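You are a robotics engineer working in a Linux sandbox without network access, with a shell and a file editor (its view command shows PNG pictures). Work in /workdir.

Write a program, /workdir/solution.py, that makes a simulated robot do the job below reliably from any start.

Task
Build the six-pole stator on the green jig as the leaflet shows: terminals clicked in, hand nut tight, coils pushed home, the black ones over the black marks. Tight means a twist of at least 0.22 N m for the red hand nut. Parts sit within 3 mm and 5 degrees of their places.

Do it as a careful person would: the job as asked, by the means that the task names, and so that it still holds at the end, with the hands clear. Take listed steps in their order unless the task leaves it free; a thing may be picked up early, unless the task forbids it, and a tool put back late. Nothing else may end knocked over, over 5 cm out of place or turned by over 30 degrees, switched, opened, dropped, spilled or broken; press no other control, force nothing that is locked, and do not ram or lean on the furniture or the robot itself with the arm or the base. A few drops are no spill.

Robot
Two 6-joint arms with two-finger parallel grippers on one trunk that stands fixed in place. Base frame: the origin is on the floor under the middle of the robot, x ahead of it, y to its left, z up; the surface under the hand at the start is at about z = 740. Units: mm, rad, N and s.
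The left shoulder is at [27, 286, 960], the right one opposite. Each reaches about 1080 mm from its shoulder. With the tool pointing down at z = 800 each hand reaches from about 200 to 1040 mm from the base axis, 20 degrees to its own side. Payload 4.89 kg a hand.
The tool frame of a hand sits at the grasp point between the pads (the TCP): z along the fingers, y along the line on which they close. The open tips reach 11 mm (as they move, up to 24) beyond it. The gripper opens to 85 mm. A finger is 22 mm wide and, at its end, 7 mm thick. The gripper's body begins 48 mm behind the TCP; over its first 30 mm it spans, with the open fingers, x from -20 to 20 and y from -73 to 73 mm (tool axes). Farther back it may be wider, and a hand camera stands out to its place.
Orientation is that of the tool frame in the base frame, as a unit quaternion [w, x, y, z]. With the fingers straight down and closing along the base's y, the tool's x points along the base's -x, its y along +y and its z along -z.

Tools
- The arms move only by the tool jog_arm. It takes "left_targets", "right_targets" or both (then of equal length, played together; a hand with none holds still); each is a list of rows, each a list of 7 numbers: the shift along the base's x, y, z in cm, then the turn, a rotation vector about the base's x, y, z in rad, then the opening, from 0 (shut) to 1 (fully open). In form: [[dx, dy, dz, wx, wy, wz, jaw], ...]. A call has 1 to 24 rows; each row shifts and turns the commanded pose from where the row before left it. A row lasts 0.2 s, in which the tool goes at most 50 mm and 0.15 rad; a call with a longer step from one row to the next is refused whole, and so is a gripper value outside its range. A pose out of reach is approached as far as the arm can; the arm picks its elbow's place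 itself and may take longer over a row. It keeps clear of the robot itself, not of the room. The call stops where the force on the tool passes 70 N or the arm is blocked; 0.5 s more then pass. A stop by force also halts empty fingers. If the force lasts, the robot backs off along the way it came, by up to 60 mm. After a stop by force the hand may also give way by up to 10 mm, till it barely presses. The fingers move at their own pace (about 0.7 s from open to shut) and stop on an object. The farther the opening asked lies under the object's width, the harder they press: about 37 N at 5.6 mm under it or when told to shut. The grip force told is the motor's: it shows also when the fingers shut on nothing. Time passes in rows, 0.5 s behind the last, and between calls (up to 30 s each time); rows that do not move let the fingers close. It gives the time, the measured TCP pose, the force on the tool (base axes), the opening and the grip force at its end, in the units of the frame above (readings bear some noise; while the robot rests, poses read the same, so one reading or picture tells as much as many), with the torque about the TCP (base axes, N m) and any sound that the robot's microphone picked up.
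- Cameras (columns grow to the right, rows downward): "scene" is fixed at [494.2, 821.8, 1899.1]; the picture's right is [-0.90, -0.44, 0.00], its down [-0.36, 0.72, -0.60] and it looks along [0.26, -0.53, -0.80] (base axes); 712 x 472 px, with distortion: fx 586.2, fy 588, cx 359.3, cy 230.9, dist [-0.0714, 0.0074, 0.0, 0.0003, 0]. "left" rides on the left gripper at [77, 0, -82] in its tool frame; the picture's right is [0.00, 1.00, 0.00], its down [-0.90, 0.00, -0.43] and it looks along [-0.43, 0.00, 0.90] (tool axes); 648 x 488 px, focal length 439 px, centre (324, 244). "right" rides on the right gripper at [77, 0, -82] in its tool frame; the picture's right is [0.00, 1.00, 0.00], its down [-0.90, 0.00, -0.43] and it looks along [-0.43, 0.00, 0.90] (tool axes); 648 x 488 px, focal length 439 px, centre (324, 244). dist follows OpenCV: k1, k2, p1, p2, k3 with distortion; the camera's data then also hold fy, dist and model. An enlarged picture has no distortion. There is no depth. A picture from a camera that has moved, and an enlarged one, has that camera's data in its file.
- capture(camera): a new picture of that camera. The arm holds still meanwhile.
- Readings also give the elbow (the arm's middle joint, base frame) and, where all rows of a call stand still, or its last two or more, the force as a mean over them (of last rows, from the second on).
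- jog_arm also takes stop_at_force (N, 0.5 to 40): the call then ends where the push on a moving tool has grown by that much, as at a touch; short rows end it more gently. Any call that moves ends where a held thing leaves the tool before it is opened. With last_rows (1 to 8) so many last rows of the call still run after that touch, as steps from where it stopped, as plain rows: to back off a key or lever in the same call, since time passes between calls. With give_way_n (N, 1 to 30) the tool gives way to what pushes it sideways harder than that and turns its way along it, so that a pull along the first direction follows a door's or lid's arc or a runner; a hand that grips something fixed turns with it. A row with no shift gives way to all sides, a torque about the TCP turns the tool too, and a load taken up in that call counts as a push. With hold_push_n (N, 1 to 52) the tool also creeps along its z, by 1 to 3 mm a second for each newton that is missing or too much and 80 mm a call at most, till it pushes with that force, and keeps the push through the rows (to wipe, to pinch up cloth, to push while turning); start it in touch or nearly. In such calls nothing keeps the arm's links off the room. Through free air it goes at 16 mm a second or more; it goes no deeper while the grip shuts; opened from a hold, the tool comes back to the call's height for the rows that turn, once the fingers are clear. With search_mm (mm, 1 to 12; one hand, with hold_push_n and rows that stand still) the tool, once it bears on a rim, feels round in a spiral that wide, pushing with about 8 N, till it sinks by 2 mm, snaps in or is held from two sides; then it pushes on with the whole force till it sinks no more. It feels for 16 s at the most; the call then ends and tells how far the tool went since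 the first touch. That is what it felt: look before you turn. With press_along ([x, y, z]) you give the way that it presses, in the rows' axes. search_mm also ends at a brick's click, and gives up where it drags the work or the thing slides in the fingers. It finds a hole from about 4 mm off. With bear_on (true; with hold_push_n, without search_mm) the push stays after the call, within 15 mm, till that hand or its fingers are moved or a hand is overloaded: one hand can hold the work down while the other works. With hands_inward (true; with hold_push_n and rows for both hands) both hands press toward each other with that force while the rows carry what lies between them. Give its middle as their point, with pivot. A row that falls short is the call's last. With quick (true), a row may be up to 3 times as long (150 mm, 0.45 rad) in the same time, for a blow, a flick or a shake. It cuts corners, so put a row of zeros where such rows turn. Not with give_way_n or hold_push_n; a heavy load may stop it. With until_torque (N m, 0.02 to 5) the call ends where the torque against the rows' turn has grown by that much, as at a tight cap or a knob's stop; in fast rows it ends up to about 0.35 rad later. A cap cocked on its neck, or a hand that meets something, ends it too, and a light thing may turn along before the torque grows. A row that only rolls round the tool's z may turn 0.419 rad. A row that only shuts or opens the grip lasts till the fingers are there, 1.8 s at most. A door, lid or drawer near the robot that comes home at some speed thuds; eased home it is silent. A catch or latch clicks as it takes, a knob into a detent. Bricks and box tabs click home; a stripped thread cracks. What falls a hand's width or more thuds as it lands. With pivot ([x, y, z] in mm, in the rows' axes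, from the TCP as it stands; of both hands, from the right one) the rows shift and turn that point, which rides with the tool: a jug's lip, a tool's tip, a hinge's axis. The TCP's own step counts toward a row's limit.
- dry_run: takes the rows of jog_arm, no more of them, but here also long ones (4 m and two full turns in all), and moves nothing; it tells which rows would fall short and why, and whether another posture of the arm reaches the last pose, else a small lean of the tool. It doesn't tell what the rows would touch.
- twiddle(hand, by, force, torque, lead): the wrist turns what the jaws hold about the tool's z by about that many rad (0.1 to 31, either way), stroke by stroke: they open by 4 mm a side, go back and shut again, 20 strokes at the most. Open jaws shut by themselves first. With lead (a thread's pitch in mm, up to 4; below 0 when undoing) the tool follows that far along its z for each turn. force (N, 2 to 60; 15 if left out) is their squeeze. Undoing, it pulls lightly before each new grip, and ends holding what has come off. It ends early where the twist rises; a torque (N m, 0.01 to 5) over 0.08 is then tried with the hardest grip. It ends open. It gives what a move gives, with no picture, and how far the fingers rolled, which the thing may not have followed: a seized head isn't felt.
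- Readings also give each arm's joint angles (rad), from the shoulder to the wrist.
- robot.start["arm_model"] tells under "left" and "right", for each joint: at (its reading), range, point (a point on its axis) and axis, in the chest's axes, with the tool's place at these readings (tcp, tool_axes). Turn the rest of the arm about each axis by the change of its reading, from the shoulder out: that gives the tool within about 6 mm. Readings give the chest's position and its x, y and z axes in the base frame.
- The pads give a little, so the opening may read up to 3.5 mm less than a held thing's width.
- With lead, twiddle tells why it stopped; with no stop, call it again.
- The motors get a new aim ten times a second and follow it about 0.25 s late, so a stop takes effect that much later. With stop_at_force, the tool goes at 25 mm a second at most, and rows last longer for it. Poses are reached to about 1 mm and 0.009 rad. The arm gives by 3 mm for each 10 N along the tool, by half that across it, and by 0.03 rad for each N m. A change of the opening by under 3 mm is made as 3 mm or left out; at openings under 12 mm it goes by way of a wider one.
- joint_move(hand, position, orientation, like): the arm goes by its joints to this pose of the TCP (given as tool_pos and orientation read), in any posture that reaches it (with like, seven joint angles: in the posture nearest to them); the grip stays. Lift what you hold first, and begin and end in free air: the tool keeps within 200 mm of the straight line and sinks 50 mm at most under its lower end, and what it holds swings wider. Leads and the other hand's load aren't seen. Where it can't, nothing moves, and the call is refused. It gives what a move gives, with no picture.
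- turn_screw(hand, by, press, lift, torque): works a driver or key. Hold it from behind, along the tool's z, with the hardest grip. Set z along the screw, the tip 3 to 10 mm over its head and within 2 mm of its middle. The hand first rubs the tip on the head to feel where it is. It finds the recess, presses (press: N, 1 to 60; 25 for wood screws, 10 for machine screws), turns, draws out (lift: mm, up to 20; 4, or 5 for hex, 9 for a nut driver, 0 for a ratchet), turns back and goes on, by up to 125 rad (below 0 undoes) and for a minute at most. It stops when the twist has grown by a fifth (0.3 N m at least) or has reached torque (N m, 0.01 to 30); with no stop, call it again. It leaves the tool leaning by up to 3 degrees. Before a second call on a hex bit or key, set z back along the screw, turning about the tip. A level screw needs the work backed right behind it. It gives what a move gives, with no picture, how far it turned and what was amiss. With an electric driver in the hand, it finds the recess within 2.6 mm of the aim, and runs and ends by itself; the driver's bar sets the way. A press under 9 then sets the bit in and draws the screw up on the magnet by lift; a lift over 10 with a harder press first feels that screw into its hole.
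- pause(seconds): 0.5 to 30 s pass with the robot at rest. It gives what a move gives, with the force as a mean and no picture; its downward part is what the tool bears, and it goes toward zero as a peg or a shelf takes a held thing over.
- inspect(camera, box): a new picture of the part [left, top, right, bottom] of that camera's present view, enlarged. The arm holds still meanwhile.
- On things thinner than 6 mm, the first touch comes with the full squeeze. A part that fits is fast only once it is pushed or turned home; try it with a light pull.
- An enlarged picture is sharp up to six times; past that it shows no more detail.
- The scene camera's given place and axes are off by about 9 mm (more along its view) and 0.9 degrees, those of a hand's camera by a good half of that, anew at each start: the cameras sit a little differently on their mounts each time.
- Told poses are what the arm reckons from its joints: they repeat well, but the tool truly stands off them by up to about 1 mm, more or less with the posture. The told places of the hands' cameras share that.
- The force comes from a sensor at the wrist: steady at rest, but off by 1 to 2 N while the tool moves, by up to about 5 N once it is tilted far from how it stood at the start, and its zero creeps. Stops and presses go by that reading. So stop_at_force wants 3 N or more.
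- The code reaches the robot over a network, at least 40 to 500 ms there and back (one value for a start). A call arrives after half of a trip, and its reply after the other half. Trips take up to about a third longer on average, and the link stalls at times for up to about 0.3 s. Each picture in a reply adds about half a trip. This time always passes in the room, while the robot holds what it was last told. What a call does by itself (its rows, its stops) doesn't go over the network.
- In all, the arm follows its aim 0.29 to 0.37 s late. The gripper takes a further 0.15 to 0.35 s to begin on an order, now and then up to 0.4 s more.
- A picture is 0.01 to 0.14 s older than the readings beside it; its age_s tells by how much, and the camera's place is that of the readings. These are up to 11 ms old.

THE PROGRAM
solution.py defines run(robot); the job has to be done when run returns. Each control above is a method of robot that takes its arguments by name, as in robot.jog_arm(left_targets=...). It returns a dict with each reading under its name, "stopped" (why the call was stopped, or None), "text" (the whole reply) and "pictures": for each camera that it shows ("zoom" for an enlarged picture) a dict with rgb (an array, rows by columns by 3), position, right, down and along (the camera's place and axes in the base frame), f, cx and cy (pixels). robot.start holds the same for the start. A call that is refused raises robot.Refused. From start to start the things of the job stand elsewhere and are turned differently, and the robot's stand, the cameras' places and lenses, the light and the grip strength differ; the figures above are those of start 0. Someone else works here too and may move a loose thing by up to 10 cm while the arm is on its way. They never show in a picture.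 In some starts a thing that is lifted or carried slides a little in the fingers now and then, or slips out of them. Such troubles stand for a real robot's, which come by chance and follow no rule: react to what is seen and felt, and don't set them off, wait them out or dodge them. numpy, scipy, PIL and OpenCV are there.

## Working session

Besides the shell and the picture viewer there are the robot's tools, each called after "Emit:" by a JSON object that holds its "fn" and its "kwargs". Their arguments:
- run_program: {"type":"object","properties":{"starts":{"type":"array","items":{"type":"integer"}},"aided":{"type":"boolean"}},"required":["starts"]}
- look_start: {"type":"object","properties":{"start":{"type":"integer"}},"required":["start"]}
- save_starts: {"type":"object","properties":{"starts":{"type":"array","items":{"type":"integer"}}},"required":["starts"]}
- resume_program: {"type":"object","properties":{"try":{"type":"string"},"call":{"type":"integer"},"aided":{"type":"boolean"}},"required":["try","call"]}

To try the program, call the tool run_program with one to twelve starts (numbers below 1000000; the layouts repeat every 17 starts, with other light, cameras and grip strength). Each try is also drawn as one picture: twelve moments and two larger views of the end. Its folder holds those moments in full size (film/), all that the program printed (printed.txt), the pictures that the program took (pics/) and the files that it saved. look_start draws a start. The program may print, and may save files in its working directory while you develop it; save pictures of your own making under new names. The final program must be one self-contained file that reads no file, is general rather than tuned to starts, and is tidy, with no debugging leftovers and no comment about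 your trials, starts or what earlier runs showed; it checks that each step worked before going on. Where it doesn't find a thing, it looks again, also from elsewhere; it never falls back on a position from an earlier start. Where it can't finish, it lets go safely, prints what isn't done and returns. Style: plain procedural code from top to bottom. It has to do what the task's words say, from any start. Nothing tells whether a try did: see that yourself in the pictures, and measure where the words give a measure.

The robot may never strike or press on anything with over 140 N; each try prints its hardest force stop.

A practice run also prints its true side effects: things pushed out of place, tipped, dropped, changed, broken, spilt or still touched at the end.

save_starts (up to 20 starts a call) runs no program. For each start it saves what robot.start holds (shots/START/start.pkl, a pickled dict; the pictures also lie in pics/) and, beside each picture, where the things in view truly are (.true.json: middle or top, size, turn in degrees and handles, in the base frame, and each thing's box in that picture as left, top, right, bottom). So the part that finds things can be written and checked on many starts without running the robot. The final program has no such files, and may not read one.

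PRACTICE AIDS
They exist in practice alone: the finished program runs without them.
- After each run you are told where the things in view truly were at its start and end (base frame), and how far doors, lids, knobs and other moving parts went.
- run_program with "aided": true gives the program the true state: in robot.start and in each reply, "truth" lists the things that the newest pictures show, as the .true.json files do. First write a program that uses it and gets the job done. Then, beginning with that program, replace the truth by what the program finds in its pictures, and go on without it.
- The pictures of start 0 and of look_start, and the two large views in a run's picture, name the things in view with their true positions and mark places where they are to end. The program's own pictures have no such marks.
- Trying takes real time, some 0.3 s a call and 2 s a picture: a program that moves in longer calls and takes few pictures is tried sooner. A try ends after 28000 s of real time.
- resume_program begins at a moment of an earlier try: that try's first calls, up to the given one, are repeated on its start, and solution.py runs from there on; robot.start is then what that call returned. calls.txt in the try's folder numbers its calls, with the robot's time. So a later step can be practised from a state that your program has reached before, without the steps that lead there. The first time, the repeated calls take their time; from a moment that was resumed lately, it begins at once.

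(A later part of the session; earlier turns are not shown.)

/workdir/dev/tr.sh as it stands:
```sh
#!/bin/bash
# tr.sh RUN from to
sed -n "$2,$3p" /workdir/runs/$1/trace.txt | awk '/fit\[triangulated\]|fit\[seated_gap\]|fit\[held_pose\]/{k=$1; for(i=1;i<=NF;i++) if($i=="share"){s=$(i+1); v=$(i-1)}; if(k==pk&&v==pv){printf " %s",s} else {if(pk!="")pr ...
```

```bash
cd /workdir && sed -n 150,350p src/i_build.py
```

```text
def twist(hand, sense):
    """Turns the nut on (1) or off (-1) until the turning ends by itself. Returns why it did, or ""."""
    arms[hand]["hold"] = None
    torque = NUT_TORQUE if sense > 0 else 1.0
    for _ in range(5):
        take_in(cell["robot"].twiddle(hand=hand, by=31 * sense, lead=NUT_LEAD * sense, torque=torque))
        sync(hand)
        arms[hand]["opening"] = opening_of(hand)
        if cell["reply"]["stopped"]:
            break
    return cell["reply"]["stopped"] or ""


def screw_on(step, hold):
    """Runs the nut down the stud and makes it tight. If it doesn't end up so, takes it off again and returns False."""
    tight = "torque asked" in twist(hold["hand"], 1)
    seen = tight and seated_gap(hold["hand"], step)
    if tight and (not seen or seen[0] < 2.0):
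        return True
    twist(hold["hand"], -1)
    if lift(hold):
        cell["lead"] = None
    return False


def take_stance(stances, opening, back):
    """Takes a hand to this far back from the roomiest of these poses at the work. Returns both, or None twice."""
    def worth(option):
        room = clearance(surroundings()[0], place(option[1], gripper_points(opening)), 3.0)
        return room - 0.3 * abs(posture(*option)[1]) + (option[0] == "left")

    options = [(hand, T) for hand in HANDS for T in stances if reachable(hand, T) and reachable(hand, shifted(T, back))]
    hand, T = max(options, key=worth, default=(None, None))
    return (hand, T) if hand and travel(hand, shifted(T, back), opening) else (None, None)


def square_stack():
    """Pinches a pole of the loose stack, so that the packs lie flush when the nut clamps them."""
    stances = [cell["jig"] @ S @ pose((42, 0, tip_reach(11) - 2), DOWN) @ R for S in spins(60) for R in spins(180)]
    hand, T = take_stance(stances, 23.0, HOVER * Z)
    if hand:
        if feel_to(hand, [T], step=2.0) < 2.0:
            set_opening(hand, 4.0)
            set_opening(hand, 23.0)
        move_by(hand, HOVER * Z)
        sync(hand)


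def press_home(step, short, harder=0.0):
    """Pushes a coil along its pole, fingers astride the pole, or another part down. Returns the hand or None."""
    kind, seat, way = step["kind"], cell["jig"] @ step["seat"], way_of(step)
    if "coil" in kind:
        opening, force, stances = 16.0, 32.0, [pose((21, 0, tip_reach(16) - 4), DOWN) @ S for S in spins(180)]
    else:
        opening, force = PRESSES[kind]
        above = pose((0, 0, POINTS[kind][:, 2].max() + tip_reach(opening)), DOWN)
        stances = [spin(a * DEG) @ above for a in range(30, 390, 60 if kind == "pack" else 30)]
    hand, T = take_stance([seat @ G for G in stances], opening, way * (short + 6))
    if hand:
        feel_to(hand, [shifted(T, -way * (force + harder) * 0.5)], force + harder, 1.2)
        jog(hand, [shifted(T, way * 4)], step=1.5)
        move_by(hand, (HOVER + 10) * Z)
        sync(hand)
    return hand


def finish(step, hand, home=True):
    """Looks whether the part sits, and presses it if it doesn't, or isn't known to be home. Returns whether it sits."""
    kind = step["kind"]
    for pressed in range(3):
        seen = look_at_seat(hand, step)
        if not seen:
            return False
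        short, askew = seen
        home = cell["snapped"] or pressed == 2 if kind == "terminal" else home or pressed
        lenient = pressed == 2 or kind in ("rivet", "nut")
        if home and short < (2.3 if lenient else 1.2) and askew < (4.5 if lenient else 2.5) * DEG:
            return True
        hand = pressed < 2 and kind != "nut" and press_home(step, max(short, 1.0 if home else 3.0), 8.0 * pressed)
        if not hand:
            return False


def seat_part(step, hold):
    """Brings the held part into its seat and makes it fast. Returns whether it sits."""
    hand, kind = hold["hand"], step["kind"]
    if not slide_in(step, hold):
        if arms[hand]["hold"]:
            cell["failed"].append(hold["T"] @ hold["grip"]["G"])
            return False
        fell_in = kind != "nut" and math.dist(cell["lead"][:2], (cell["jig"] @ step["seat"])[:2, 3]) < 35
        return fell_in and finish(step, None, "coil" not in kind)
    cell["lead"] = cell["jig"][:3, 3]
    if kind == "nut" and not screw_on(step, hold):
        return False
    let_go(hold)
    if "coil" in kind:
        hand = press_home(step, step["release"] + 6) or hand
    return finish(step, hand)


def try_step(step):
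    """Finds a part for the step and builds it in, or moves it to where that can be done.

    Returns whether it sits, or None if there is no such part to be found.
    """
    part = find_part(step["kind"])
    if part is None:
        return None
    use, how = plan(part, step)
    if use is None:
        part["share"] = 0.6
    elif use == "nudge":
        nudge(part, how)
    elif pick_up(part, how[0]):
        if use == "build":
            return (len(how) == 2 or hand_over(*how)) and seat_part(step, how[-1])
        set_down(how[1])
    return False


def do_step(step):
    """Tries the step anew after any mishap, as long as a part is to be found. Returns whether the part sits."""
    cell.update(record=views_of_work(), failed=[], snapped=False)
    for _ in range(14):
        try:
            done = try_step(step)
        except cell["robot"].Refused:
            done = False
        free_hands()
        if done:
            T = cell["jig"] @ step["seat"]
            cell["built"].append(dict(kind=step["kind"], T=T, step=step, snapped=cell["snapped"]))
            cell["lead"] = None
        if done or done is None:
            return bool(done)
    return False


def undo_step(sides):
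    """Takes the last part off the work and sets it down with one of these sides up. Returns whether it is off."""
    part = dict(cell["built"].pop(), rise=0.0)
    cell["failed"] = []
    for _ in range(3):
        holds = best_shift(part, surroundings(), sides)
        if holds and pick_up(part, holds[0]):
            set_down(holds[1])
            free_hands()
            return True
        if not look_at_seat(None, part["step"]):
            return True
    cell["built"].append(part)
    return False


def build():
    """Does the steps in their order, as far as it gets, and then checks the coils, which sit loosely, once more.

    The plate looks the same from both sides. If the first terminal won't click, the plate is upside down: it is
    taken off again and stood on its edge, leaning so that it comes to lie on its other face.
    """
    to_do, turn_overs = steps(), 0
    while len(cell["built"]) < len(to_do):
        step = to_do[len(cell["built"])]
        if step["kind"] == "nut":
            square_stack()
        if not do_step(step):
            return
        upside_down = step["kind"] == "terminal" and not cell["snapped"] and cell["built"][-2]["kind"] == "plate"
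        if upside_down and turn_overs < 3 and undo_step(SET_DOWN["terminal"]):
            undo_step([unit([0, side, -0.45]) for side in (1, -1)])
            turn_overs += 1
    for coil in [part for part in cell["built"] if "coil" in part["kind"]]:
        if not finish(coil["step"], None):
            cell["built"] = [part for part in cell["built"] if part is not coil]
            do_step(coil["step"])


def left_over():
    """What isn't done, in words."""
    missing = collections.Counter(step["kind"] for step in steps())
    missing -= collections.Counter(part["kind"] for part in cell["built"])
    return ([f"{count} x {kind} not fitted" for kind, count in missing.items()]
            + ["a terminal not clicked in" for part in cell["built"]
               if part["kind"] == "terminal" and not part["snapped"]])


def run(robot):
    set_up(robot)
    try:
        if locate_jig():
            survey()
            build()
        else:
            print("The jig wasn't found.")
    except robot.Refused as refusal:
        print(f"A call was refused: {refusal}")
        free_hands()
    for hand in HANDS:
        park(hand)
    print("Not done: " + "; ".join(left_over()) if left_over() else "The stator is built.")
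```

```bash
cd /workdir && dev/tr.sh 031_start22 1 135 210
```

```text
fixture JIG [720.81 150.98 781.12] r[ -0.  -0. -90.]
fixture LEAFLET [933.44 204.53 740.98] r[ 0.  -0.   3.5]
fixture RACK [825.59   1.39 740.44] r[ 0.  -0.  -0.1]
fixture RACK [880.89 236.11 741.19] r[ 0.  0. -0.]
fixture WALL [1145.81  150.98  741.12] r[0. 0. 0.]
fixture PEDESTAL [720.91 480.89 741.12] r[0. 0. 0.]
fixture PEDESTAL [840.48 396.05 741.12] r[0. 0. 0.]
fixture PEDESTAL [690.38 336.   741.12] r[0. 0. 0.]
fixture PEDESTAL [ 754.24 -210.42  741.12] r[0. 0. 0.]
#225 pause right {'seconds': 0.5} pos[720.5, 149.8, 844.4] F[0.5, -0.2, -0.2] open 68.0 g0.1  
> do_step <step terminal [18. 11. 15.]> t=522.0 call=225
 #228 left {} pos[721.9, 137.4, 964.7] F[-0.6, 0.0, -0.3] open 85.3 g0.0  
 > examine <terminal [885.1 -18.8 745.4] up[ 1.  0. -0.] s0.84 rise0.00> t=543.3 call=233
   fit[triangulated] v5 0.84 0.84 0.84 0.84 0.49
 < examine <terminal [885.  -18.8 745.5] up[ 1. -0. -0.] s1.00 rise-0.33> cpu4
  < best_move (<right w8.8 o21.8 c1.1 tilt0 tool[885. -29. 766.] G[20.6  0.  20. ]>, <right w8.8 o21.8 c0.0 tilt0 tool[502. -34. 767.] G[20.6  0.  20. ]>) cpu1
 < best_shift (<right w8.8 o21.8 c1.1 tilt0 tool[885. -29. 766.] G[20.6  0.  20. ]>, <right w8.8 o21.8 c0.0 tilt0 tool[502. -34. 767.] G[20.6  0.  20. ]>) cpu1
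 > pick_up <terminal [885.  -18.8 745.5] up[ 1. -0. -0.] s1.00 rise-0.33> <right w8.8 o21.8 c1.1 tilt0 tool[885. -29. 766.] G[20.6  0.  20. ]> t=559.4 call=239
 < pick_up False cpu0
 > search terminal [885.01 -18.76 745.52] t=570.7 call=242
  > examine <terminal [966.5 -21.4 745.5] up[1. 0. 0.] s0.87 rise0.00> t=574.8 call=244
   fit[triangulated] v10 0.85 0.85 0.86 0.86 0.85
  < examine <terminal [965.9 -21.2 745.5] up[ 1.  0. -0.] s1.00 rise0.02> cpu3
 < search <terminal [965.9 -21.2 745.5] up[ 1.  0. -0.] s1.00 rise0.02> cpu5
 < best_shift None cpu0
 < best_shift None cpu0
 < best_nudge {} cpu101
 ! plan <terminal [965.9 -21.2 745.5] up[ 1.  0. -0.] s1.00 rise0.02> rel [ 245. -172.  -36.] nudge pl/0249.pkl
 > nudge <terminal [965.9 -21.2 745.5] up[ 1.  0. -0.] s1.00 rise0.02> {} t=582.9 call=249
  #251 right {} pos[955.6, -39.3, 804.6] F[1.8, -0.3, 0.2] open 0.0 g20.0  
  #252 right {'sf': 4.0} pos[979.2, -25.4, 768.0] F[1.6, -0.2, 0.2] open 0.0 g19.9  
  #253 right {'sf': 10.0} pos[937.3, -36.2, 770.7] F[0.7, 2.0, 5.1] open 0.0 g20.5  
  #254 right {'sf': 15.0} pos[914.9, -49.7, 804.9] F[2.0, -0.2, 0.3] open 0.0 g20.5  
 < nudge None cpu0
 > search terminal [923.45 -32.58 745.52] t=634.2 call=254
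  > examine <terminal [946.9 -25.9 745.5] up[1. 0. 0.] s0.76 rise0.00> t=639.1 call=256
   fit[triangulated] v14 0.52 0.91 0.54 0.52 0.47
  < examine <terminal [947.1 -26.3 745.5] up[ 1. -0.  0.] s1.00 rise-0.30> cpu3
 < search <terminal [947.1 -26.3 745.5] up[ 1. -0.  0.] s1.00 rise-0.30> cpu5
  < best_move (<right w8.8 o14.8 c4.4 tilt47 tool[942. -35. 770.] G[-25.3   0.   17.5]>, <right w8.8 o21.8 c3.0 tilt45 tool[518. -25. 772.] G[-25.3   0.   17.5]>) cpu1
 < best_shift (<right w8.8 o14.8 c4.4 tilt47 tool[942. -35. 770.] G[-25.3   0.   17.5]>, <right w8.8 o21.8 c3.0 tilt45 tool[518. -25. 772.] G[-25.3   0.   17.5]>) cpu1
 > pick_up <terminal [947.1 -26.3 745.5] up[ 1. -0.  0.] s1.00 rise-0.30> <right w8.8 o14.8 c4.4 tilt47 tool[942. -35. 770.] G[-25.3   0.   17.5]> t=647.4 call=261
  #264 right {'sf': 5.0} pos[940.9, -36.8, 768.8] F[4.4, 0.0, 0.4] open 14.9 g0.1  
  #265 right {} pos[941.2, -36.9, 771.7] F[3.3, -0.1, 5.2] open 0.0 g15.2  
  #266 right {} pos[941.2, -37.0, 771.8] F[4.3, -0.3, 0.4] open 14.9 g0.0  
 < pick_up False cpu0
 > search terminal [942.87 -20.85 758.79] t=665.5 call=267
  > examine <terminal [947.7 -25.8 745.5] up[1. 0. 0.] s0.67 rise0.00> t=670.8 call=269
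   fit[triangulated] v19 0.51 0.91 0.51 0.49 0.50
  < examine <terminal [948.2 -26.3 745.5] up[ 1. -0. -0.] s1.00 rise-0.72> cpu4
 < search <terminal [948.2 -26.3 745.5] up[ 1. -0. -0.] s1.00 rise-0.72> cpu5
  < best_move (<right w8.8 o14.8 c7.4 tilt47 tool[943. -35. 770.] G[-25.3   0.   17.5]>, <right w8.8 o21.8 c3.0 tilt45 tool[518. -25. 772.] G[-25.3   0.   17.5]>) cpu1
 < best_shift (<right w8.8 o14.8 c7.4 tilt47 tool[943. -35. 770.] G[-25.3   0.   17.5]>, <right w8.8 o21.8 c3.0 tilt45 tool[518. -25. 772.] G[-25.3   0.   17.5]>) cpu1
 > pick_up <terminal [948.2 -26.3 745.5] up[ 1. -0. -0.] s1.00 rise-0.72> <right w8.8 o14.8 c7.4 tilt47 tool[943. -35. 770.] G[-25.3   0.   17.5]> t=678.5 call=274
  #277 right {'sf': 5.0} pos[941.8, -36.9, 768.7] F[4.9, -0.9, 0.4] open 14.9 g0.0  
  #278 right {} pos[942.2, -37.2, 772.0] F[4.3, -0.4, 6.1] open 0.0 g20.4  
  #279 right {} pos[942.1, -37.5, 772.0] F[3.3, -0.5, 0.9] open 15.1 g0.2  
 < pick_up False cpu0
 > search terminal [944.25 -21.   759.18] t=697.4 call=280
  > examine <terminal [943.2 -26.3 745.5] up[1. 0. 0.] s0.69 rise0.00> t=702.7 call=282
   fit[triangulated] v24 0.50 0.91 0.49 0.91
  < examine <terminal [943.4 -26.9 745.5] up[ 1. -0. -0.] s1.00 rise-0.09> cpu3
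 < search <terminal [943.4 -26.9 745.5] up[ 1. -0. -0.] s1.00 rise-0.09> cpu4
  < best_move (<left w19.0 o32.0 c4.3 tilt50 tool[931. -29. 766.] G[16.7 17.3  9.5]>, <left w19.0 o32.0 c0.3 tilt5 tool[506. -26. 770.] G[16.7 17.3  9.5]>) cpu1
 < best_shift (<left w19.0 o32.0 c4.3 tilt50 tool[931. -29. 766.] G[16.7 17.3  9.5]>, <left w19.0 o32.0 c0.3 tilt5 tool[506. -26. 770.] G[16.7 17.3  9.5]>) cpu1
 > pick_up <terminal [943.4 -26.9 745.5] up[ 1. -0. -0.] s1.00 rise-0.09> <left w19.0 o32.0 c4.3 tilt50 tool[931. -29. 766.] G[16.7 17.3  9.5]> t=710.5 call=287
  #292 left {'sf': 5.0} pos[930.3, -31.8, 768.1] F[2.1, -0.7, 1.1] open 32.1 g0.0  the left forearm leant on something, up to 10 N
  #293 left {} pos[930.1, -32.2, 768.8] F[2.6, 0.1, 5.4] open 14.3 g18.8  the left forearm leant on something, up to 15 N
  #294 left {'sf': 15.0} pos[930.2, -29.9, 795.5] F[1.6, -1.2, 1.1] open 14.3 g18.4  the left forearm leant on something, up to 11 N
 < pick_up True cpu0
 > set_down <left w19.0 o32.0 c0.3 tilt5 tool[506. -26. 770.] G[16.7 17.3  9.5]> t=734.8 call=294
   fit[held_pose] v26 0.31 0.32 0.68 0.63 0.68
```

```bash
cd /workdir && grep -l "leant" runs/*/trace.txt | head -30; grep -h "leant" runs/*/trace.txt | cut -c1-200 | head -30
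```

```text
runs/031_start22/trace.txt
  #292 jog_arm left {'stop_at_force': 5.0} pos[930.3, -31.8, 768.1] F[2.1, -0.7, 1.1] M[0.05, 0.23, 0.09] open 32.1 g0.0 stop=None the left forearm leant on something, up to 10 N
  #293 jog_arm left {} pos[930.1, -32.2, 768.8] F[2.6, 0.1, 5.4] M[0.03, 0.06, -0.03] open 14.3 g18.8 stop=None the left forearm leant on something, up to 15 N
  #294 jog_arm left {'stop_at_force': 15.0} pos[930.2, -29.9, 795.5] F[1.6, -1.2, 1.1] M[0.11, 0.16, 0.12] open 14.3 g18.4 stop=None the left forearm leant on something, up to 11 N
```

```bash
cd /workdir && grep -n "#28[7-9]\|#29[0-6]" runs/031_start22/trace.txt | cut -c1-260; cat src/d_arm.py; ls runs/031_start22 runs/031_start22/film
```

```text
125:  #292 jog_arm left {'stop_at_force': 5.0} pos[930.3, -31.8, 768.1] F[2.1, -0.7, 1.1] M[0.05, 0.23, 0.09] open 32.1 g0.0 stop=None the left forearm leant on something, up to 10 N
126:  #293 jog_arm left {} pos[930.1, -32.2, 768.8] F[2.6, 0.1, 5.4] M[0.03, 0.06, -0.03] open 14.3 g18.8 stop=None the left forearm leant on something, up to 15 N
127:  #294 jog_arm left {'stop_at_force': 15.0} pos[930.2, -29.9, 795.5] F[1.6, -1.2, 1.1] M[0.11, 0.16, 0.12] open 14.3 g18.4 stop=None the left forearm leant on something, up to 11 N


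# ----------------------------------------------------------------------------
# Moving the arms and taking pictures.
# ----------------------------------------------------------------------------

HANDS = ("left", "right")
FULL_OPENING = 85.0
CAMERA_MOUNT = pose((77, 0, -82), np.array([Y, unit([-0.9023, 0, -0.431]), unit([-0.431, 0, 0.9023])]).T)
ROLL_LIMIT = 2.9
TRAVEL_HEIGHT = 135.0

cell = {}   # the robot, its last reply, the table's height, the jig's pose, what lies about and what has gone wrong
arms = {}   # for each hand: its build, its commanded pose and opening, its hold and its camera's corrections


def set_up(robot):
    cell.update(robot=robot, reply=robot.start, table=740.0, jig=None, fixtures=[], parts=[], built=[],
                record=[], snapped=False, lead=None, failed=[])
    for hand in HANDS:
        model = robot.start["arm_model"][hand]
        points, axes = np.array(model["point"]), np.array(model["axis"])
        arms[hand] = dict(
            base=points[0] + robot.start["chest position"],
            span=sum(np.linalg.norm(np.cross(b - a, axes[1])) for a, b in (points[[1, 3]], points[[3, 4]])),
            offset=(points[6] - points[0]) @ axes[1], wrist=abs((points[6] - points[5]) @ axes[5]),
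            length=abs((np.array(model["tcp"]) - points[5]) @ axes[6]),
            opening=FULL_OPENING, hold=None, parked=False, mount=np.eye(4), shift=np.zeros(3), bias=np.zeros(3))
        arms[hand]["aim"] = tool_pose(hand)


def other(hand):
    return HANDS[1 - HANDS.index(hand)]


def tool_pose(hand):
    w, x, y, z = cell["reply"][hand + "_orientation"]
    return pose(cell["reply"][hand + "_tool_pos"] + arms[hand]["bias"], Rotation.from_quat([x, y, z, w]).as_matrix())


def opening_of(hand):
    return cell["reply"][hand + "_opening"]


def force_on(hand):
    return np.array(cell["reply"][hand + "_contact_force"])


def posture(hand, T):
    """At one pose or many: how far the arm is stretched (1 is straight), its wrist's roll and its forearm's end."""
    arm = arms[hand]
    wrist = T[..., :3, 3] - arm["length"] * T[..., :3, 2] - arm["base"]
    swing = np.arctan2(wrist[..., 1], wrist[..., 0]) - np.arcsin(
        arm["offset"] / np.maximum(np.hypot(wrist[..., 0], wrist[..., 1]), abs(arm["offset"])))
    side = np.stack([-np.sin(swing), np.cos(swing), 0 * swing], -1)
    ahead = unit(np.cross(T[..., :3, 2], side))
    forearm = wrist - arm["wrist"] * ahead - arm["offset"] * side
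    roll = np.arctan2(dot(ahead, T[..., :3, 1]), -dot(ahead, T[..., :3, 0]))
    return np.linalg.norm(forearm, axis=-1) / arm["span"], roll, forearm + arm["base"]


def reachable(hand, T, most=0.985, roll_limit=ROLL_LIMIT):
    """Whether the arm can take the pose, or each of many, clear of the table and of where the other hand is parked."""
    stretch, roll, forearm = posture(hand, T)
    across = T[..., 1, 3] * np.sign(arms[other(hand)]["base"][1])
    return ((stretch > 0.3) & (stretch < most) & (np.abs(roll) < roll_limit)
            & (forearm[..., 2] > cell["table"] + 85) & (across < 80 + 0.4 * T[..., 0, 3]))


def poses_between(hand, A, B, step):
    """Poses along the straight line, with the wrist rolling the way that its joint allows."""
    rolls = [posture(hand, T)[1] for T in (A, B)]
    first, last = [T[:3, :3] @ turn(-roll * Z) for T, roll in zip((A, B), rolls)]
    swing, roll = turn_of(last @ first.T), rolls[1] - rolls[0]
    count = max(1, math.ceil(gap(A, B)[0] / step), math.ceil((np.linalg.norm(swing) + abs(roll)) / 0.145))
    return [pose(A[:3, 3] + s * (B - A)[:3, 3], turn(s * swing) @ first @ turn((rolls[0] + s * roll) * Z))
            for s in np.arange(1, count + 1) / count]


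def within_reach(hand, T):
    """The pose, drawn level toward the shoulder if the arm would be stretched out at it."""
    inward = unit((arms[hand]["base"] - place(T, -arms[hand]["length"] * Z)) * [1, 1, 0])
    return next((P for P in (shifted(T, by * inward) for by in range(0, 400, 2)) if posture(hand, P)[0] < 0.995), T)


def take_in(reply):
    """Keeps a reply, and notes a snap that was heard and the place where a hand finds itself empty."""
    cell["reply"] = reply
    cell["snapped"] |= "snap" in reply["text"] or "click" in reply["text"]
    if "left the tool" in (reply["stopped"] or ""):
        cell["reply"] = dict(cell["robot"].pause(seconds=1.0), stopped=reply["stopped"])
    for hand in HANDS:
        if arms[hand]["hold"] and opening_of(hand) < arms[hand]["opening"] + 2:
            arms[hand]["hold"], cell["lead"] = None, place(tool_pose(hand), (0, 0, 20))


def jog(hand, waypoints=(), opening=None, step=40.0, rest=1, **options):
    """Moves through the waypoints and rests for some rows, unless it is stopped on the way."""
    arm = arms[hand]
    if opening is not None:
        arm["opening"] = min(FULL_OPENING, max(0.0, opening))
    path = [arm["aim"]]
    for T in waypoints:
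        for P in [] if np.allclose(path[-1], T) else poses_between(hand, path[-1], T, step):
            P = within_reach(hand, P)
            path += [P] if gap(path[-1], P)[0] < 48 else poses_between(hand, path[-1], P, step)
    path += [path[-1]] * rest
    for first in range(0, len(path) - 1, 24):
        piece = path[first:first + 25]
        rows = [np.r_[(B - A)[:3, 3] / 10, turn_of(B[:3, :3] @ A[:3, :3].T), arm["opening"] / FULL_OPENING].tolist()
                for A, B in zip(piece, piece[1:])]
        take_in(cell["robot"].jog_arm(**{hand + "_targets": rows}, **options))
        (distance, angle), load = gap(piece[-1], tool_pose(hand)), np.linalg.norm(force_on(hand))
        stopped = cell["reply"]["stopped"] or "out of reach" in cell["reply"]["text"]
        lost = distance > 1.3 + 0.7 * load or angle > 0.02 + 0.003 * load
        arm["aim"] = tool_pose(hand) if stopped or lost else piece[-1]
        if stopped:
            break


def move_by(hand, by):
    jog(hand, [shifted(arms[hand]["aim"], by)], step=10.0)


def set_opening(hand, opening):
    jog(hand, opening=opening)


def sync(hand):
    """In free air, takes the measured pose as the one that further moves start from."""
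    arms[hand]["aim"] = tool_pose(hand)


def height_of(T):
    """How far the shut gripper is over the table at this pose."""
    return place(T, gripper_points(0.0))[:, 2].min() - cell["table"]


def lifted(T, height=TRAVEL_HEIGHT):
    return shifted(T, max(0.0, height - height_of(T)) * Z)


def room_at(T):
    """How far the open gripper is from the fixtures at this pose."""
    return clearance(cell["fixtures"], place(T, gripper_points(FULL_OPENING)))


def travel(hand, T, opening=None):
    """Goes up, across and down to a pose in free air, round any fixture in the way. Returns whether it got there."""
    if not arms[other(hand)]["parked"] and not arms[other(hand)]["hold"] and not park(other(hand)):
        return False
    arms[hand]["parked"] = False
    start, end = lifted(arms[hand]["aim"]), lifted(T)
    way = [start, end]
    room = min(room_at(P) for P in poses_between(hand, start, end, 40.0)[::2])
    if room < min(12, room_at(start) - 1, room_at(end) - 1):
        way = [start, shifted(start, -90 * X), shifted(end, -90 * X), end]
    jog(hand, way + [T], opening, rest=2)
    sync(hand)
    return gap(T, tool_pose(hand))[0] < 6


def park(hand):
    """Takes the hand out of the other's way. Returns whether it got there."""
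    T = pose((430, math.copysign(480, arms[hand]["base"][1]), cell["table"] + 270), DOWN)
    start = lifted(arms[hand]["aim"], TRAVEL_HEIGHT + 20)
    jog(hand, [start, shifted(start, -60 * unit((start[:3, 3] - arms[hand]["base"]) * [1, 1, 0])), T])
    sync(hand)
    arms[hand]["parked"] = gap(T, tool_pose(hand))[0] < 50
    return arms[hand]["parked"]


def camera_pose(hand, T):
    return T @ CAMERA_MOUNT @ arms[hand]["mount"]


def look(hand, point=None, radius=None):
    """A view from the hand's camera: whole, or enlarged to show this much about a point."""
    if point is None:
        picture = cell["robot"].capture(camera=hand)["pictures"][hand]
    else:
        whole = cell["robot"].start["pictures"][hand]
        size = np.array(whole["rgb"].shape[1::-1])
        now = dict(T=camera_pose(hand, tool_pose(hand)), f=whole["f"], centre=np.array([whole["cx"], whole["cy"]]))
        pixel, depth = project(now, point)
        half = size * np.clip(radius * whole["f"] / depth / size[1], 1 / 12, 0.49)
        middle = np.clip(pixel, half, size - half)
        box = np.r_[middle - half, middle + half].tolist()
        picture = cell["robot"].inspect(camera=hand, box=box)["pictures"]["zoom"]
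    axes = Rotation.from_matrix(np.array([picture["right"], picture["down"], picture["along"]]).T).as_matrix()
    tool = pose(picture["position"] + arms[hand]["shift"], axes) @ inverse(CAMERA_MOUNT)
    change = tool[:3, 3] - tool_pose(hand)[:3, 3]
    arms[hand]["bias"] = arms[hand]["bias"] + change
    arms[hand]["aim"] = shifted(arms[hand]["aim"], change)
    return dict(rgb=picture["rgb"], f=picture["f"], centre=np.array([picture["cx"], picture["cy"]]) - 0.5, hand=hand,
                tool=tool, T=camera_pose(hand, tool), fingers=finger_slabs(tool, opening_of(hand)))


def viewing_pose(hand, point, distance, roll=0.0, lean=0.0, swing=0.0):
    """A reachable pose that shows the point just above the picture's middle, leaning no more than it must."""
    toward = point - arms[hand]["base"]
    yaw = math.atan2(toward[1], toward[0]) + swing
    for tilt in np.arange(lean, 1.2, 0.1):
        R = turn(yaw * Z) @ turn(-tilt * Y) @ DOWN @ turn(roll * Z)
        T = pose(point - R @ place(CAMERA_MOUNT, distance * unit([0, -0.12, 1])), R)
        if reachable(hand, T, 0.97) and room_at(T) > 12 and height_of(T) > 60:
            return T
    return None
runs/031_start22:
calls.txt
film
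film.png
held
ov
pics
pl
printed.txt
solution.py
st
trace.txt

runs/031_start22/film:
00_520s.png
01_549s.png
02_619s.png
03_656s.png
04_692s.png
05_773s.png
06_815s.png
07_907s.png
08_955s.png
09_1008s.png
10_1121s.png
11_1153s.png
```

View /workdir/runs/031_start22/film.png

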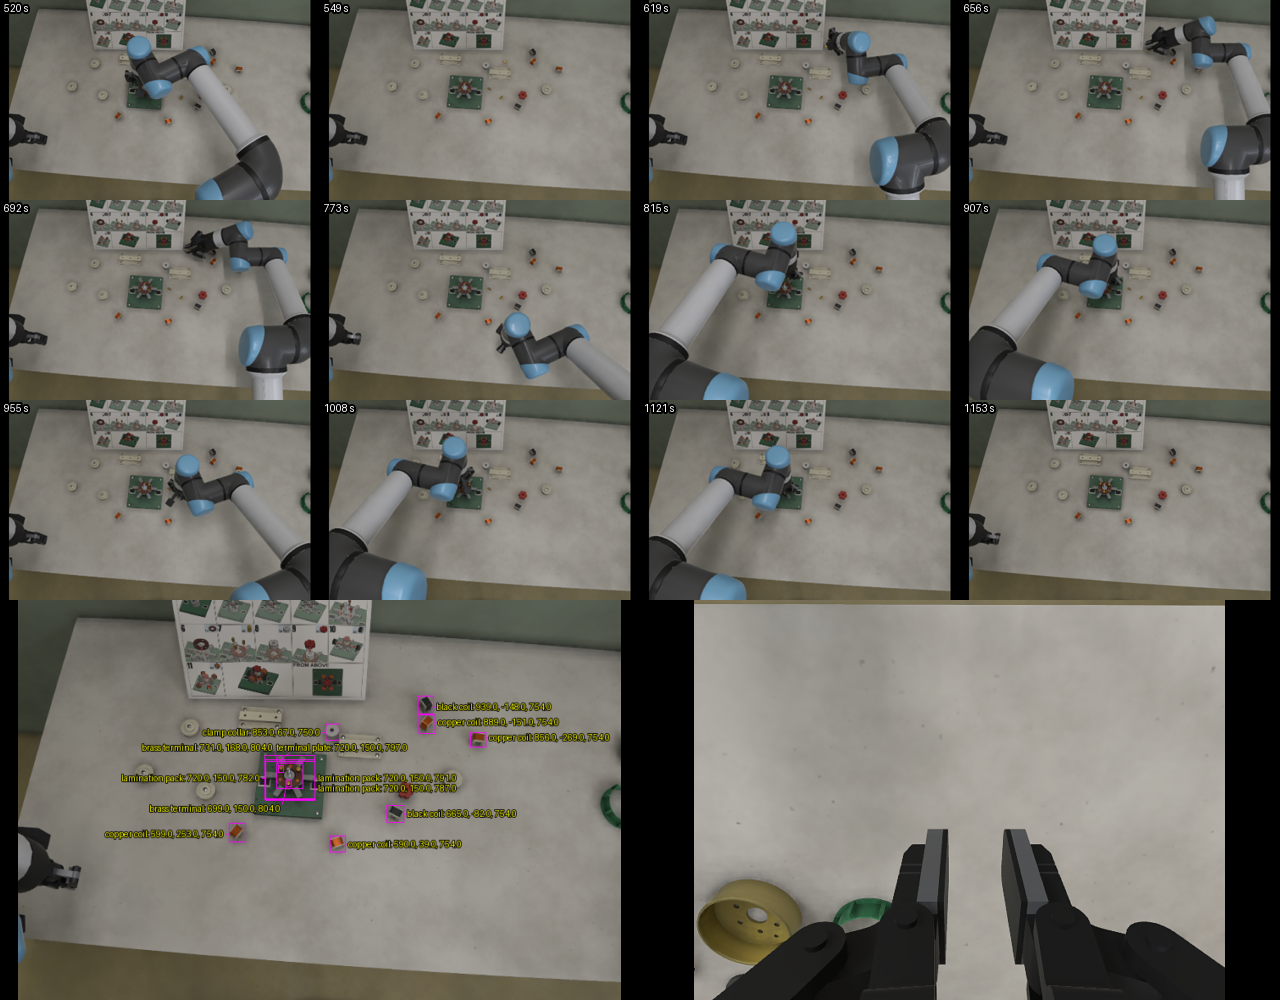

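```bash
cd /workdir && cat src/g_plan.py
```

```text
# ----------------------------------------------------------------------------
# Choosing how to hold a part. A grip is the tool's pose in the part's frame.
# ----------------------------------------------------------------------------

def grips(uses, point, width, axes, approaches, asides, depths, cost=0.0):
    """Grips that close along the axes. Approach 0 comes from above; the tips pass the point by a depth."""
    family = []
    for axis in axes:
        for angle in approaches:
            along = turn(angle * DEG * axis) @ (-Z if abs(axis[2]) < 0.5 else -X)
            across = np.cross(axis, along)
            for aside in asides:
                for rank, depth in enumerate(depths):
                    tcp = point + aside * across + (depth - tip_reach(width - 2)) * along
                    family.append(dict(uses=uses, G=pose(tcp, np.array([across, axis, along]).T), width=width,
                                       cost=cost + abs(aside) / 8 + rank / 2))
    return family


def corner_grips(points, width, axis, up, depth, cost):
    """Slanted grips that pinch a low thing at these points with the pads' lowest corners."""
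    family = []
    angles = (10, -10, 25, -25, 40, -40, 50, -50, 58, -58, 65, -65)
    for point, side, angle in itertools.product(points, (1, -1), angles):
        along = turn(angle * DEG * axis) @ -up
        across = np.cross(side * axis, along)
        tcp = point - depth * up + 11 * np.sign(across @ up) * across - tip_reach(width - 2) * along
        family.append(dict(uses="shift", G=pose(tcp, np.array([across, side * axis, along]).T), width=width, cost=cost))
    return family


def headings(first, step):
    return [heading(a * DEG) for a in range(first, 360, step)]


def spins(step):
    return np.array([spin(a * DEG) for a in range(0, 360, step)])


ALL_ROUND, SLIGHT, SIDEWAYS = range(0, 360, 15), (0, 15, -15, 30, -30), range(45, 316, 15)
RIVET_UP = RESTS["rivet"][1][0]
COIL_GRIPS = (grips("build shift", 0 * Z, 26.9, [Y], SLIGHT, [0], [4, -2])
              + grips("shift", 0 * Z, 26.9, [Y], ALL_ROUND, [0, 8, -8, 15, -15], [2, -5], 0.5)
              + grips("shift", 0 * Z, 20.0, [X], ALL_ROUND, [0, 8, -8, 16, -16], [2, -3, -7], 0.5)
              + grips("shift", 0 * Z, 29.0, [Z], ALL_ROUND, [0, 8, -8, 15, -15], [2, -4], 1.0))
GRIPS = {
    "pack": (grips("build shift", 2.3 * Z, 64.6, headings(30, 60), [0], [0], [3.0])
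             + grips("build shift", 2.3 * Z, 64.6, headings(30, 60), [0], [0], [1.6], 2.0)
             + [grip for pole in headings(0, 60)
                for grip in corner_grips([2.3 * Z + 42 * pole], 12.0, np.cross(Z, pole), Z, 2.5, 3.0)]),
    "rivet": (grips("build shift", 22 * Z, 9.4, [Y], (*SLIGHT, 45, -45), [0, 5, -5], [3.5, 2.5])
              + grips("take", 22 * Z, 9.4, [Y], [0], [0], [3.5])
              + grips("give", 12 * Z, 5.0, [Y], (81.5, -81.5), [7, -7], [2.6, 2.0])
              + grips("shift", 9 * Z, 5.0, [Y], (81.5, -81.5), [0, 6, -6], [2.2], 1.0)
              + grips("shift", 22 * Z, 9.4, [Y], (81.5, -81.5), [0, 8, -8], [3.5], 1.0)
              + grips("shift", 12 * Z, 24.0, [Z, -Z], (0, 15, 30), [0, 7, -7], [2.0], 2.5)
              + corner_grips([6 * Z, 14 * Z], 5.0, Y, RIVET_UP, 2.0, 1.5)
              + corner_grips([22 * Z], 9.4, Y, RIVET_UP, 3.7, 1.5)),
    "plate": (grips("build shift", 3 * Z, 55.0, headings(0, 15), [0], [0], [2.2])
              + grips("shift", 3 * Z, 55.0, headings(0, 30), SLIGHT[1:], [7, -7], [1.2], 1.0)
              + corner_grips([3 * Z], 55.0, X, Z, 2.0, 2.0)),
    "terminal": (grips("build take", 15 * Z, 8.8, [Y], [0], [0], [4.0])
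                 + grips("give", -1.8 * Z, 8.8, [Y], (90, -90), [0], [3.6, 2.8])
                 + grips("shift", 12 * Z, 8.8, [Y], SIDEWAYS, [0, 8, -8, 14, -14], [3.6, 2.4])
                 + grips("shift", 9.5 * Z, 19.0, [Z, -Z], (0, 15, 30), [0, 7.5, -7.5], [3.0, 2.0], 1.5)
                 + corner_grips([7 * Z, 12 * Z, 17 * Z], 8.8, Y, X, 3.5, 1.0)
                 + corner_grips([9.5 * Z], 19.0, Z, X, 3.5, 2.0)),
    "collar": (grips("build shift", 14 * Z, 32.0, [Y], SLIGHT, [0], [4, 1])
               + grips("shift", 10 * Z, 32.0, [Y], ALL_ROUND, [0, 8, -8], [4, 1], 0.5)),
    "nut": (grips("build shift", 14 * Z, 35.4, [heading(30 * DEG)], [0], [0], [4, 1])
            + grips("shift", 14 * Z, 35.4, [heading(30 * DEG)], ALL_ROUND, [0, 5, -5], [5, 2], 0.5)
            + grips("shift", 14 * Z, 37.0, [X], ALL_ROUND, [0, 5, -5], [5, 2], 0.5)
            + grips("shift", 14 * Z, 14.0, [Z, -Z], (0, 15, 30, 45), [0, 5, -5], [-11.5], 1.5)),
    "black coil": COIL_GRIPS,
    "copper coil": COIL_GRIPS,
}

# The turns that leave a part as it was.
HALF_TURNS = np.array([np.eye(4)] + [pose(R=turn(math.pi * axis)) for axis in (X, Y, Z)])
SYMMETRIES = {"pack": spins(360), "rivet": spins(15), "plate": spins(360), "terminal": spins(15), "collar": spins(15),
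              "nut": spins(60), "black coil": HALF_TURNS, "copper coil": HALF_TURNS}

# The sides up, best first, with which a part may be set down to be gripped anew.
SET_DOWN = {"pack": [Z], "rivet": [RIVET_UP], "plate": [Z], "terminal": [X], "collar": [Z, X], "nut": [Z, Y, -Z],
            "black coil": [Z, Y, X], "copper coil": [Z, Y, X]}
HOVER = 30.0


def grips_for(kind, use):
    return sorted((grip for grip in GRIPS[kind] if use in grip["uses"]), key=lambda grip: grip["cost"])


def surroundings(part=None, care=2.0):
    """The slabs of what is fixed or built, those of the other loose parts, and how far to keep from the latter."""
    return cell["fixtures"] + slabs_of(cell["built"]), slabs_of([old for old in cell["parts"] if old is not part]), care


def room_among(around, points):
    """By how much the points keep clear of the surroundings; zero or less if they don't."""
    fixed, loose, care = around
    room = clearance(fixed, points, 6.0) - 0.5 if points[:, 2].min() > cell["table"] + 0.4 else 0.0
    return room and min(room, clearance(loose, points, 8.0) - care)


def swept(points, back):
    """The points at several places on the way back, and on the way up from there."""
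    shifts = (0.15 * back, 0.35 * back, 0.65 * back, back, back + 20 * Z, back + 45 * Z)
    return np.vstack([points + by for by in shifts])


def comes_free(points, back):
    """Whether a part with these points can be drawn back this way without catching on the work."""
    return clearance(work_slabs(), swept(points, back), 1.0) > min(-1.0, clearance(work_slabs(), points) - 0.5)


def access(kind, grip, T, around, taking):
    """An opening and a way back with which the gripper gets to and from a part at this pose, and their cost; or None.

    The way is straight up. To take a part, it may also run along the tool or level, away from the jig.
    """
    tool, width, body = T @ grip["G"], grip["width"], place(T, POINTS[kind][::4])
    outward = unit((place(T, MIDDLES[kind]) - cell["jig"][:3, 3]) * [1, 1, 0])
    backs = [HOVER * Z] + [-45 * tool[:3, 2], 35 * outward + 3 * Z] * taking
    shut_room = room_among(around, place(tool, gripper_points(width - 2)))
    for opening, narrow in ((min(FULL_OPENING, width + 13), 0.0), (width + 6, 0.7)) if shut_room > 0 else ():
        wide = place(tool, gripper_points(opening))
        for rank, back in enumerate(backs) if room_among(around, wide) > 0 else ():
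            points = np.vstack([wide, swept(wide, back)])
            room = min(shut_room, room_among(around, points))
            if (room > 0 and clearance(SHAPES[kind]["slabs"], place(inverse(T), points), 1.0) > 0.3
                    and (not taking or comes_free(body, back))):
                return dict(opening=opening, back=back, cost=max(0.0, 3 - room) / 3 + narrow + 0.3 * rank)
    return None


def suits(kind, grip):
    """Whether the fingers, as they close, meet the part at the grip's width and not before."""
    if "suits" not in grip:
        gaps = [clearance(SHAPES[kind]["slabs"], place(grip["G"], gripper_points(grip["width"] + by)), 1.0)
                for by in (1, -3)]
        grip["suits"] = gaps[0] > -0.3 and gaps[1] < 0.3
    return grip["suits"]


def tried_in_vain(tools):
    """For each of the tool's poses, how often one much like it has failed in this step."""
    places, axes = tools[..., :3, 3], tools[..., :3, 1]
    return sum((np.linalg.norm(places - T[:3, 3], axis=-1) < 6) & (np.abs(axes @ T[:3, 1]) > 0.95)
               for T in cell["failed"])


def best_hold(hand, kind, grip, poses, around, most, taking=False, bound=99.0):
    """The hand's best hold, by this grip, on a part at one of these poses, leaning under most degrees; or None."""
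    tools = poses @ grip["G"]
    tilt = np.arccos(np.clip(-tools[:, 2, 2], -1, 1)) / DEG
    stretch, roll, _ = posture(hand, tools)
    failures = tried_in_vain(tools)
    costs = tilt / 15 + np.abs(roll) / 6 + np.maximum(stretch - 0.95, 0) * 25 + 3 * failures
    possible = (tilt < most) & reachable(hand, tools, roll_limit=ROLL_LIMIT - 0.1) & (failures * taking < 3)
    best = None
    for k in np.argsort(costs):
        if costs[k] > (best["cost"] if best else bound) - 0.2:
            break
        hold = possible[k] and access(kind, grip, poses[k], around, taking)
        if hold and (best is None or hold["cost"] + costs[k] < best["cost"]):
            best = dict(hold, hand=hand, kind=kind, grip=grip, T=poses[k], cost=hold["cost"] + costs[k])
    return best


def best_move(part, use, targets, around):
    """The best pair of holds that takes the part from where it is to one of the target poses, or None."""
    kind, most, best, least = part["kind"], 50 if use == "build" else 67, None, 99.0
    for grip, hand in itertools.product(grips_for(kind, use), HANDS):
        cost = grip["cost"] + 0.4 * (hand != "left")
        if cost < least and suits(kind, grip):
            start = best_hold(hand, kind, grip, part["T"] @ SYMMETRIES[kind], around, most, True, least - cost)
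            end = start and best_hold(hand, kind, grip, targets, around, most, False, least - cost - start["cost"])
            if end and cost + start["cost"] + end["cost"] < least:
                best, least = (start, end), cost + start["cost"] + end["cost"]
    return best


def release_poses(step):
    return cell["jig"] @ step["seat"] @ pose(step["way"] * step["release"]) @ SYMMETRIES[step["kind"]]


def meeting_pose(giver, give, take):
    """Where a part is held for the handover: ahead of the robot, with both tools leaning down toward it."""
    a, b = give["G"][:3, 2], take["G"][:3, 2]
    up, leftward = -unit(a + b), unit(a - b) * (1 if giver == "right" else -1)
    return pose((cell["jig"][0, 3] - 170, 0, cell["table"] + 110), np.array([np.cross(leftward, up), leftward, up]))


def best_handover(part, targets, around):
    """Holds for one hand to pick the part up, and for the other to take it over and to seat it; or None."""
    kind, poses, options = part["kind"], part["T"] @ SYMMETRIES[part["kind"]], []
    for giver in HANDS:
        for take in grips_for(kind, "take"):
            end = best_hold(other(giver), kind, take, targets, around, 10)
            for give in grips_for(kind, "give") if end else ():
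                start = suits(kind, give) and best_hold(giver, kind, give, poses, around, 25, True)
                meeting = meeting_pose(giver, give, take)
                for turned_take in (take["G"], spin(math.pi) @ take["G"]) if start else ():
                    if reachable(giver, meeting @ give["G"]) and reachable(other(giver), meeting @ turned_take):
                        camera_below = (meeting @ turned_take)[2, 0] < 0
                        cost = give["cost"] + start["cost"] + end["cost"] + 2 * camera_below + (giver == "left")
                        options.append((cost, start, dict(T=meeting, grip=dict(take, G=turned_take)), end))
    return min(options, key=lambda option: option[0])[1:] if options else None


def free_spot(part):
    """A clear spot of the table, before the jig, that both hands reach."""
    fixed, loose, _ = surroundings(part)
    spots = [beside_jig(x, y) for x in (-150, -180, -210) for y in range(-240, 121, 30)]
    spots = [spot for spot in spots if all(reachable(hand, pose(spot + 20 * Z, DOWN), 0.93) for hand in HANDS)]
    return max(spots, key=lambda spot: clearance(fixed + loose, spot[None] + 8 * Z, 85.0) - 0.05 * abs(spot[1]))


def set_down_poses(kind, up, spot):
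    return np.concatenate([resting(kind, up, a * DEG, spot + 0.8 * Z) @ SYMMETRIES[kind] for a in range(0, 360, 30)])


def best_shift(part, around, sides):
    """Holds that set the part down at a free spot, with the first of these sides up that can be; or None."""
    kind, spot = part["kind"], free_spot(part)
    for up in sides:
        holds = best_move(part, "shift", set_down_poses(kind, up, spot), around)
        if holds:
            return holds
    return None


def pushing_pose(points, way, R, opening):
    """The pose, turned thus, that has the shut fingertips, or one of the open ones, low and just behind the points."""
    tips = gripper_points(opening)
    tips = tips[(tips[:, 2] > tip_reach(opening) - 16) & (tips[:, 1] > -20)] @ R.T
    rise = points[:, 2].min() + 2.0 - tips[:, 2].min()
    low = tips[tips[:, 2] + rise < max(points[:, 2].mean() + 2, points[:, 2].min() + 5)]
    shift = (points.mean(0) - low.mean(0)) * [1, 1, 0] + rise * Z
    return pose(shift + way * ((points @ way).min() - ((low + shift) @ way).max() - 2), R)


def pushing_turns():
    """The tool's tilt in degrees and its turn, for each way in which it may be held to push."""
    leans = [(0, toward) for toward in range(0, 90, 15)]
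    leans += itertools.product((10, 22, 35, 47, 55, 63, 69), range(0, 360, 30))
    return [(tilt, turn(toward * DEG * Z) @ turn(tilt * DEG * Y) @ DOWN @ turn(roll * DEG * Z))
            for tilt, toward in leans for roll in range(0, 360, 90)]


def handiness(points, walls):
    """How good a place this is for a part with these points: in the open, and within easy reach."""
    stretch = min(posture(hand, pose(points.mean(0) + 20 * Z, DOWN))[0] for hand in HANDS)
    return clearance(walls, swept(points, HOVER * Z), 25.0) / 4 - 60 * max(0.0, stretch - 0.95)


def pushes(part, way, around):
    """Each push this way that has room and would move the part; those that bring it to a handy place cost least."""
    points = place(part["T"], BODIES[part["kind"]])
    walls = [piece for piece in around[0] if top_of(piece) > points[:, 2].min() + 3]
    touch, outward = min(-1.0, clearance(walls, points) - 0.5), np.cross(way, Z)
    outward *= np.sign(outward @ (points.mean(0) - cell["jig"][:3, 3]))
    lengths = list(itertools.takewhile(lambda d: clearance(walls, points + way * (d - 2) + Z, 1.0) > touch,
                                       range(0, 45, 4)))
    gains = {length: handiness(points + way * (length - 2), walls) for length in lengths}
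    for (tilt, R), opening in itertools.product(pushing_turns(), (0.0, FULL_OPENING)) if len(lengths) > 3 else ():
        behind = pushing_pose(points, way, R, opening)
        for T in (behind, shifted(behind, 4 * outward), shifted(behind, 8 * outward)):
            body = place(T, gripper_points(opening))
            length = max(itertools.takewhile(lambda d: room_among(around, body + d * way) > 0.3, lengths), default=0)
            if length >= 12:
                met = hidden(finger_slabs(shifted(T, length * way), opening), points, points.mean(0) + 1e4 * way).mean()
                cost = tilt / 15 + opening / 100 - gains[length] - length / 20 - 5 * met + 3 * tried_in_vain(T)
                if met > 0.2:
                    yield dict(T=T, push=length * way, opening=opening, back=-45 * T[:3, 2], cost=cost)


def best_nudge(part):
    """How to push a part that can't be gripped where it lies; or None."""
    around = surroundings(part, 0.0)
    options = [push for way in headings(0, 15) for push in pushes(part, way, around)]
    for push in sorted(options, key=lambda push: push["cost"]):
        T, back = push["T"], push["back"]
        hands = [hand for hand in HANDS if reachable(hand, np.array([T, shifted(T, push["push"])])).all()]
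        body = place(T, gripper_points(push["opening"]))
        if (hands and all(room_among(around, swept(body + by, back)) > 0 for by in (0, push["push"]))
                and clearance(slabs_of([part]), np.vstack([body, swept(body, back)]), 1.0) > 0.3):
            return dict(push, hand=hands[0])
    return None


def plan(part, step):
    """What to do with the part ("build", "shift" or "nudge") and how; or None twice."""
    targets = release_poses(step)
    for around in (surroundings(part), surroundings(part, -3.0)):
        holds = best_move(part, "build", targets, around) or best_handover(part, targets, around)
        if holds:
            return "build", holds
        holds = best_shift(part, around, SET_DOWN[part["kind"]])
        if holds:
            return "shift", holds
    push = best_nudge(part)
    return push and "nudge", push
```

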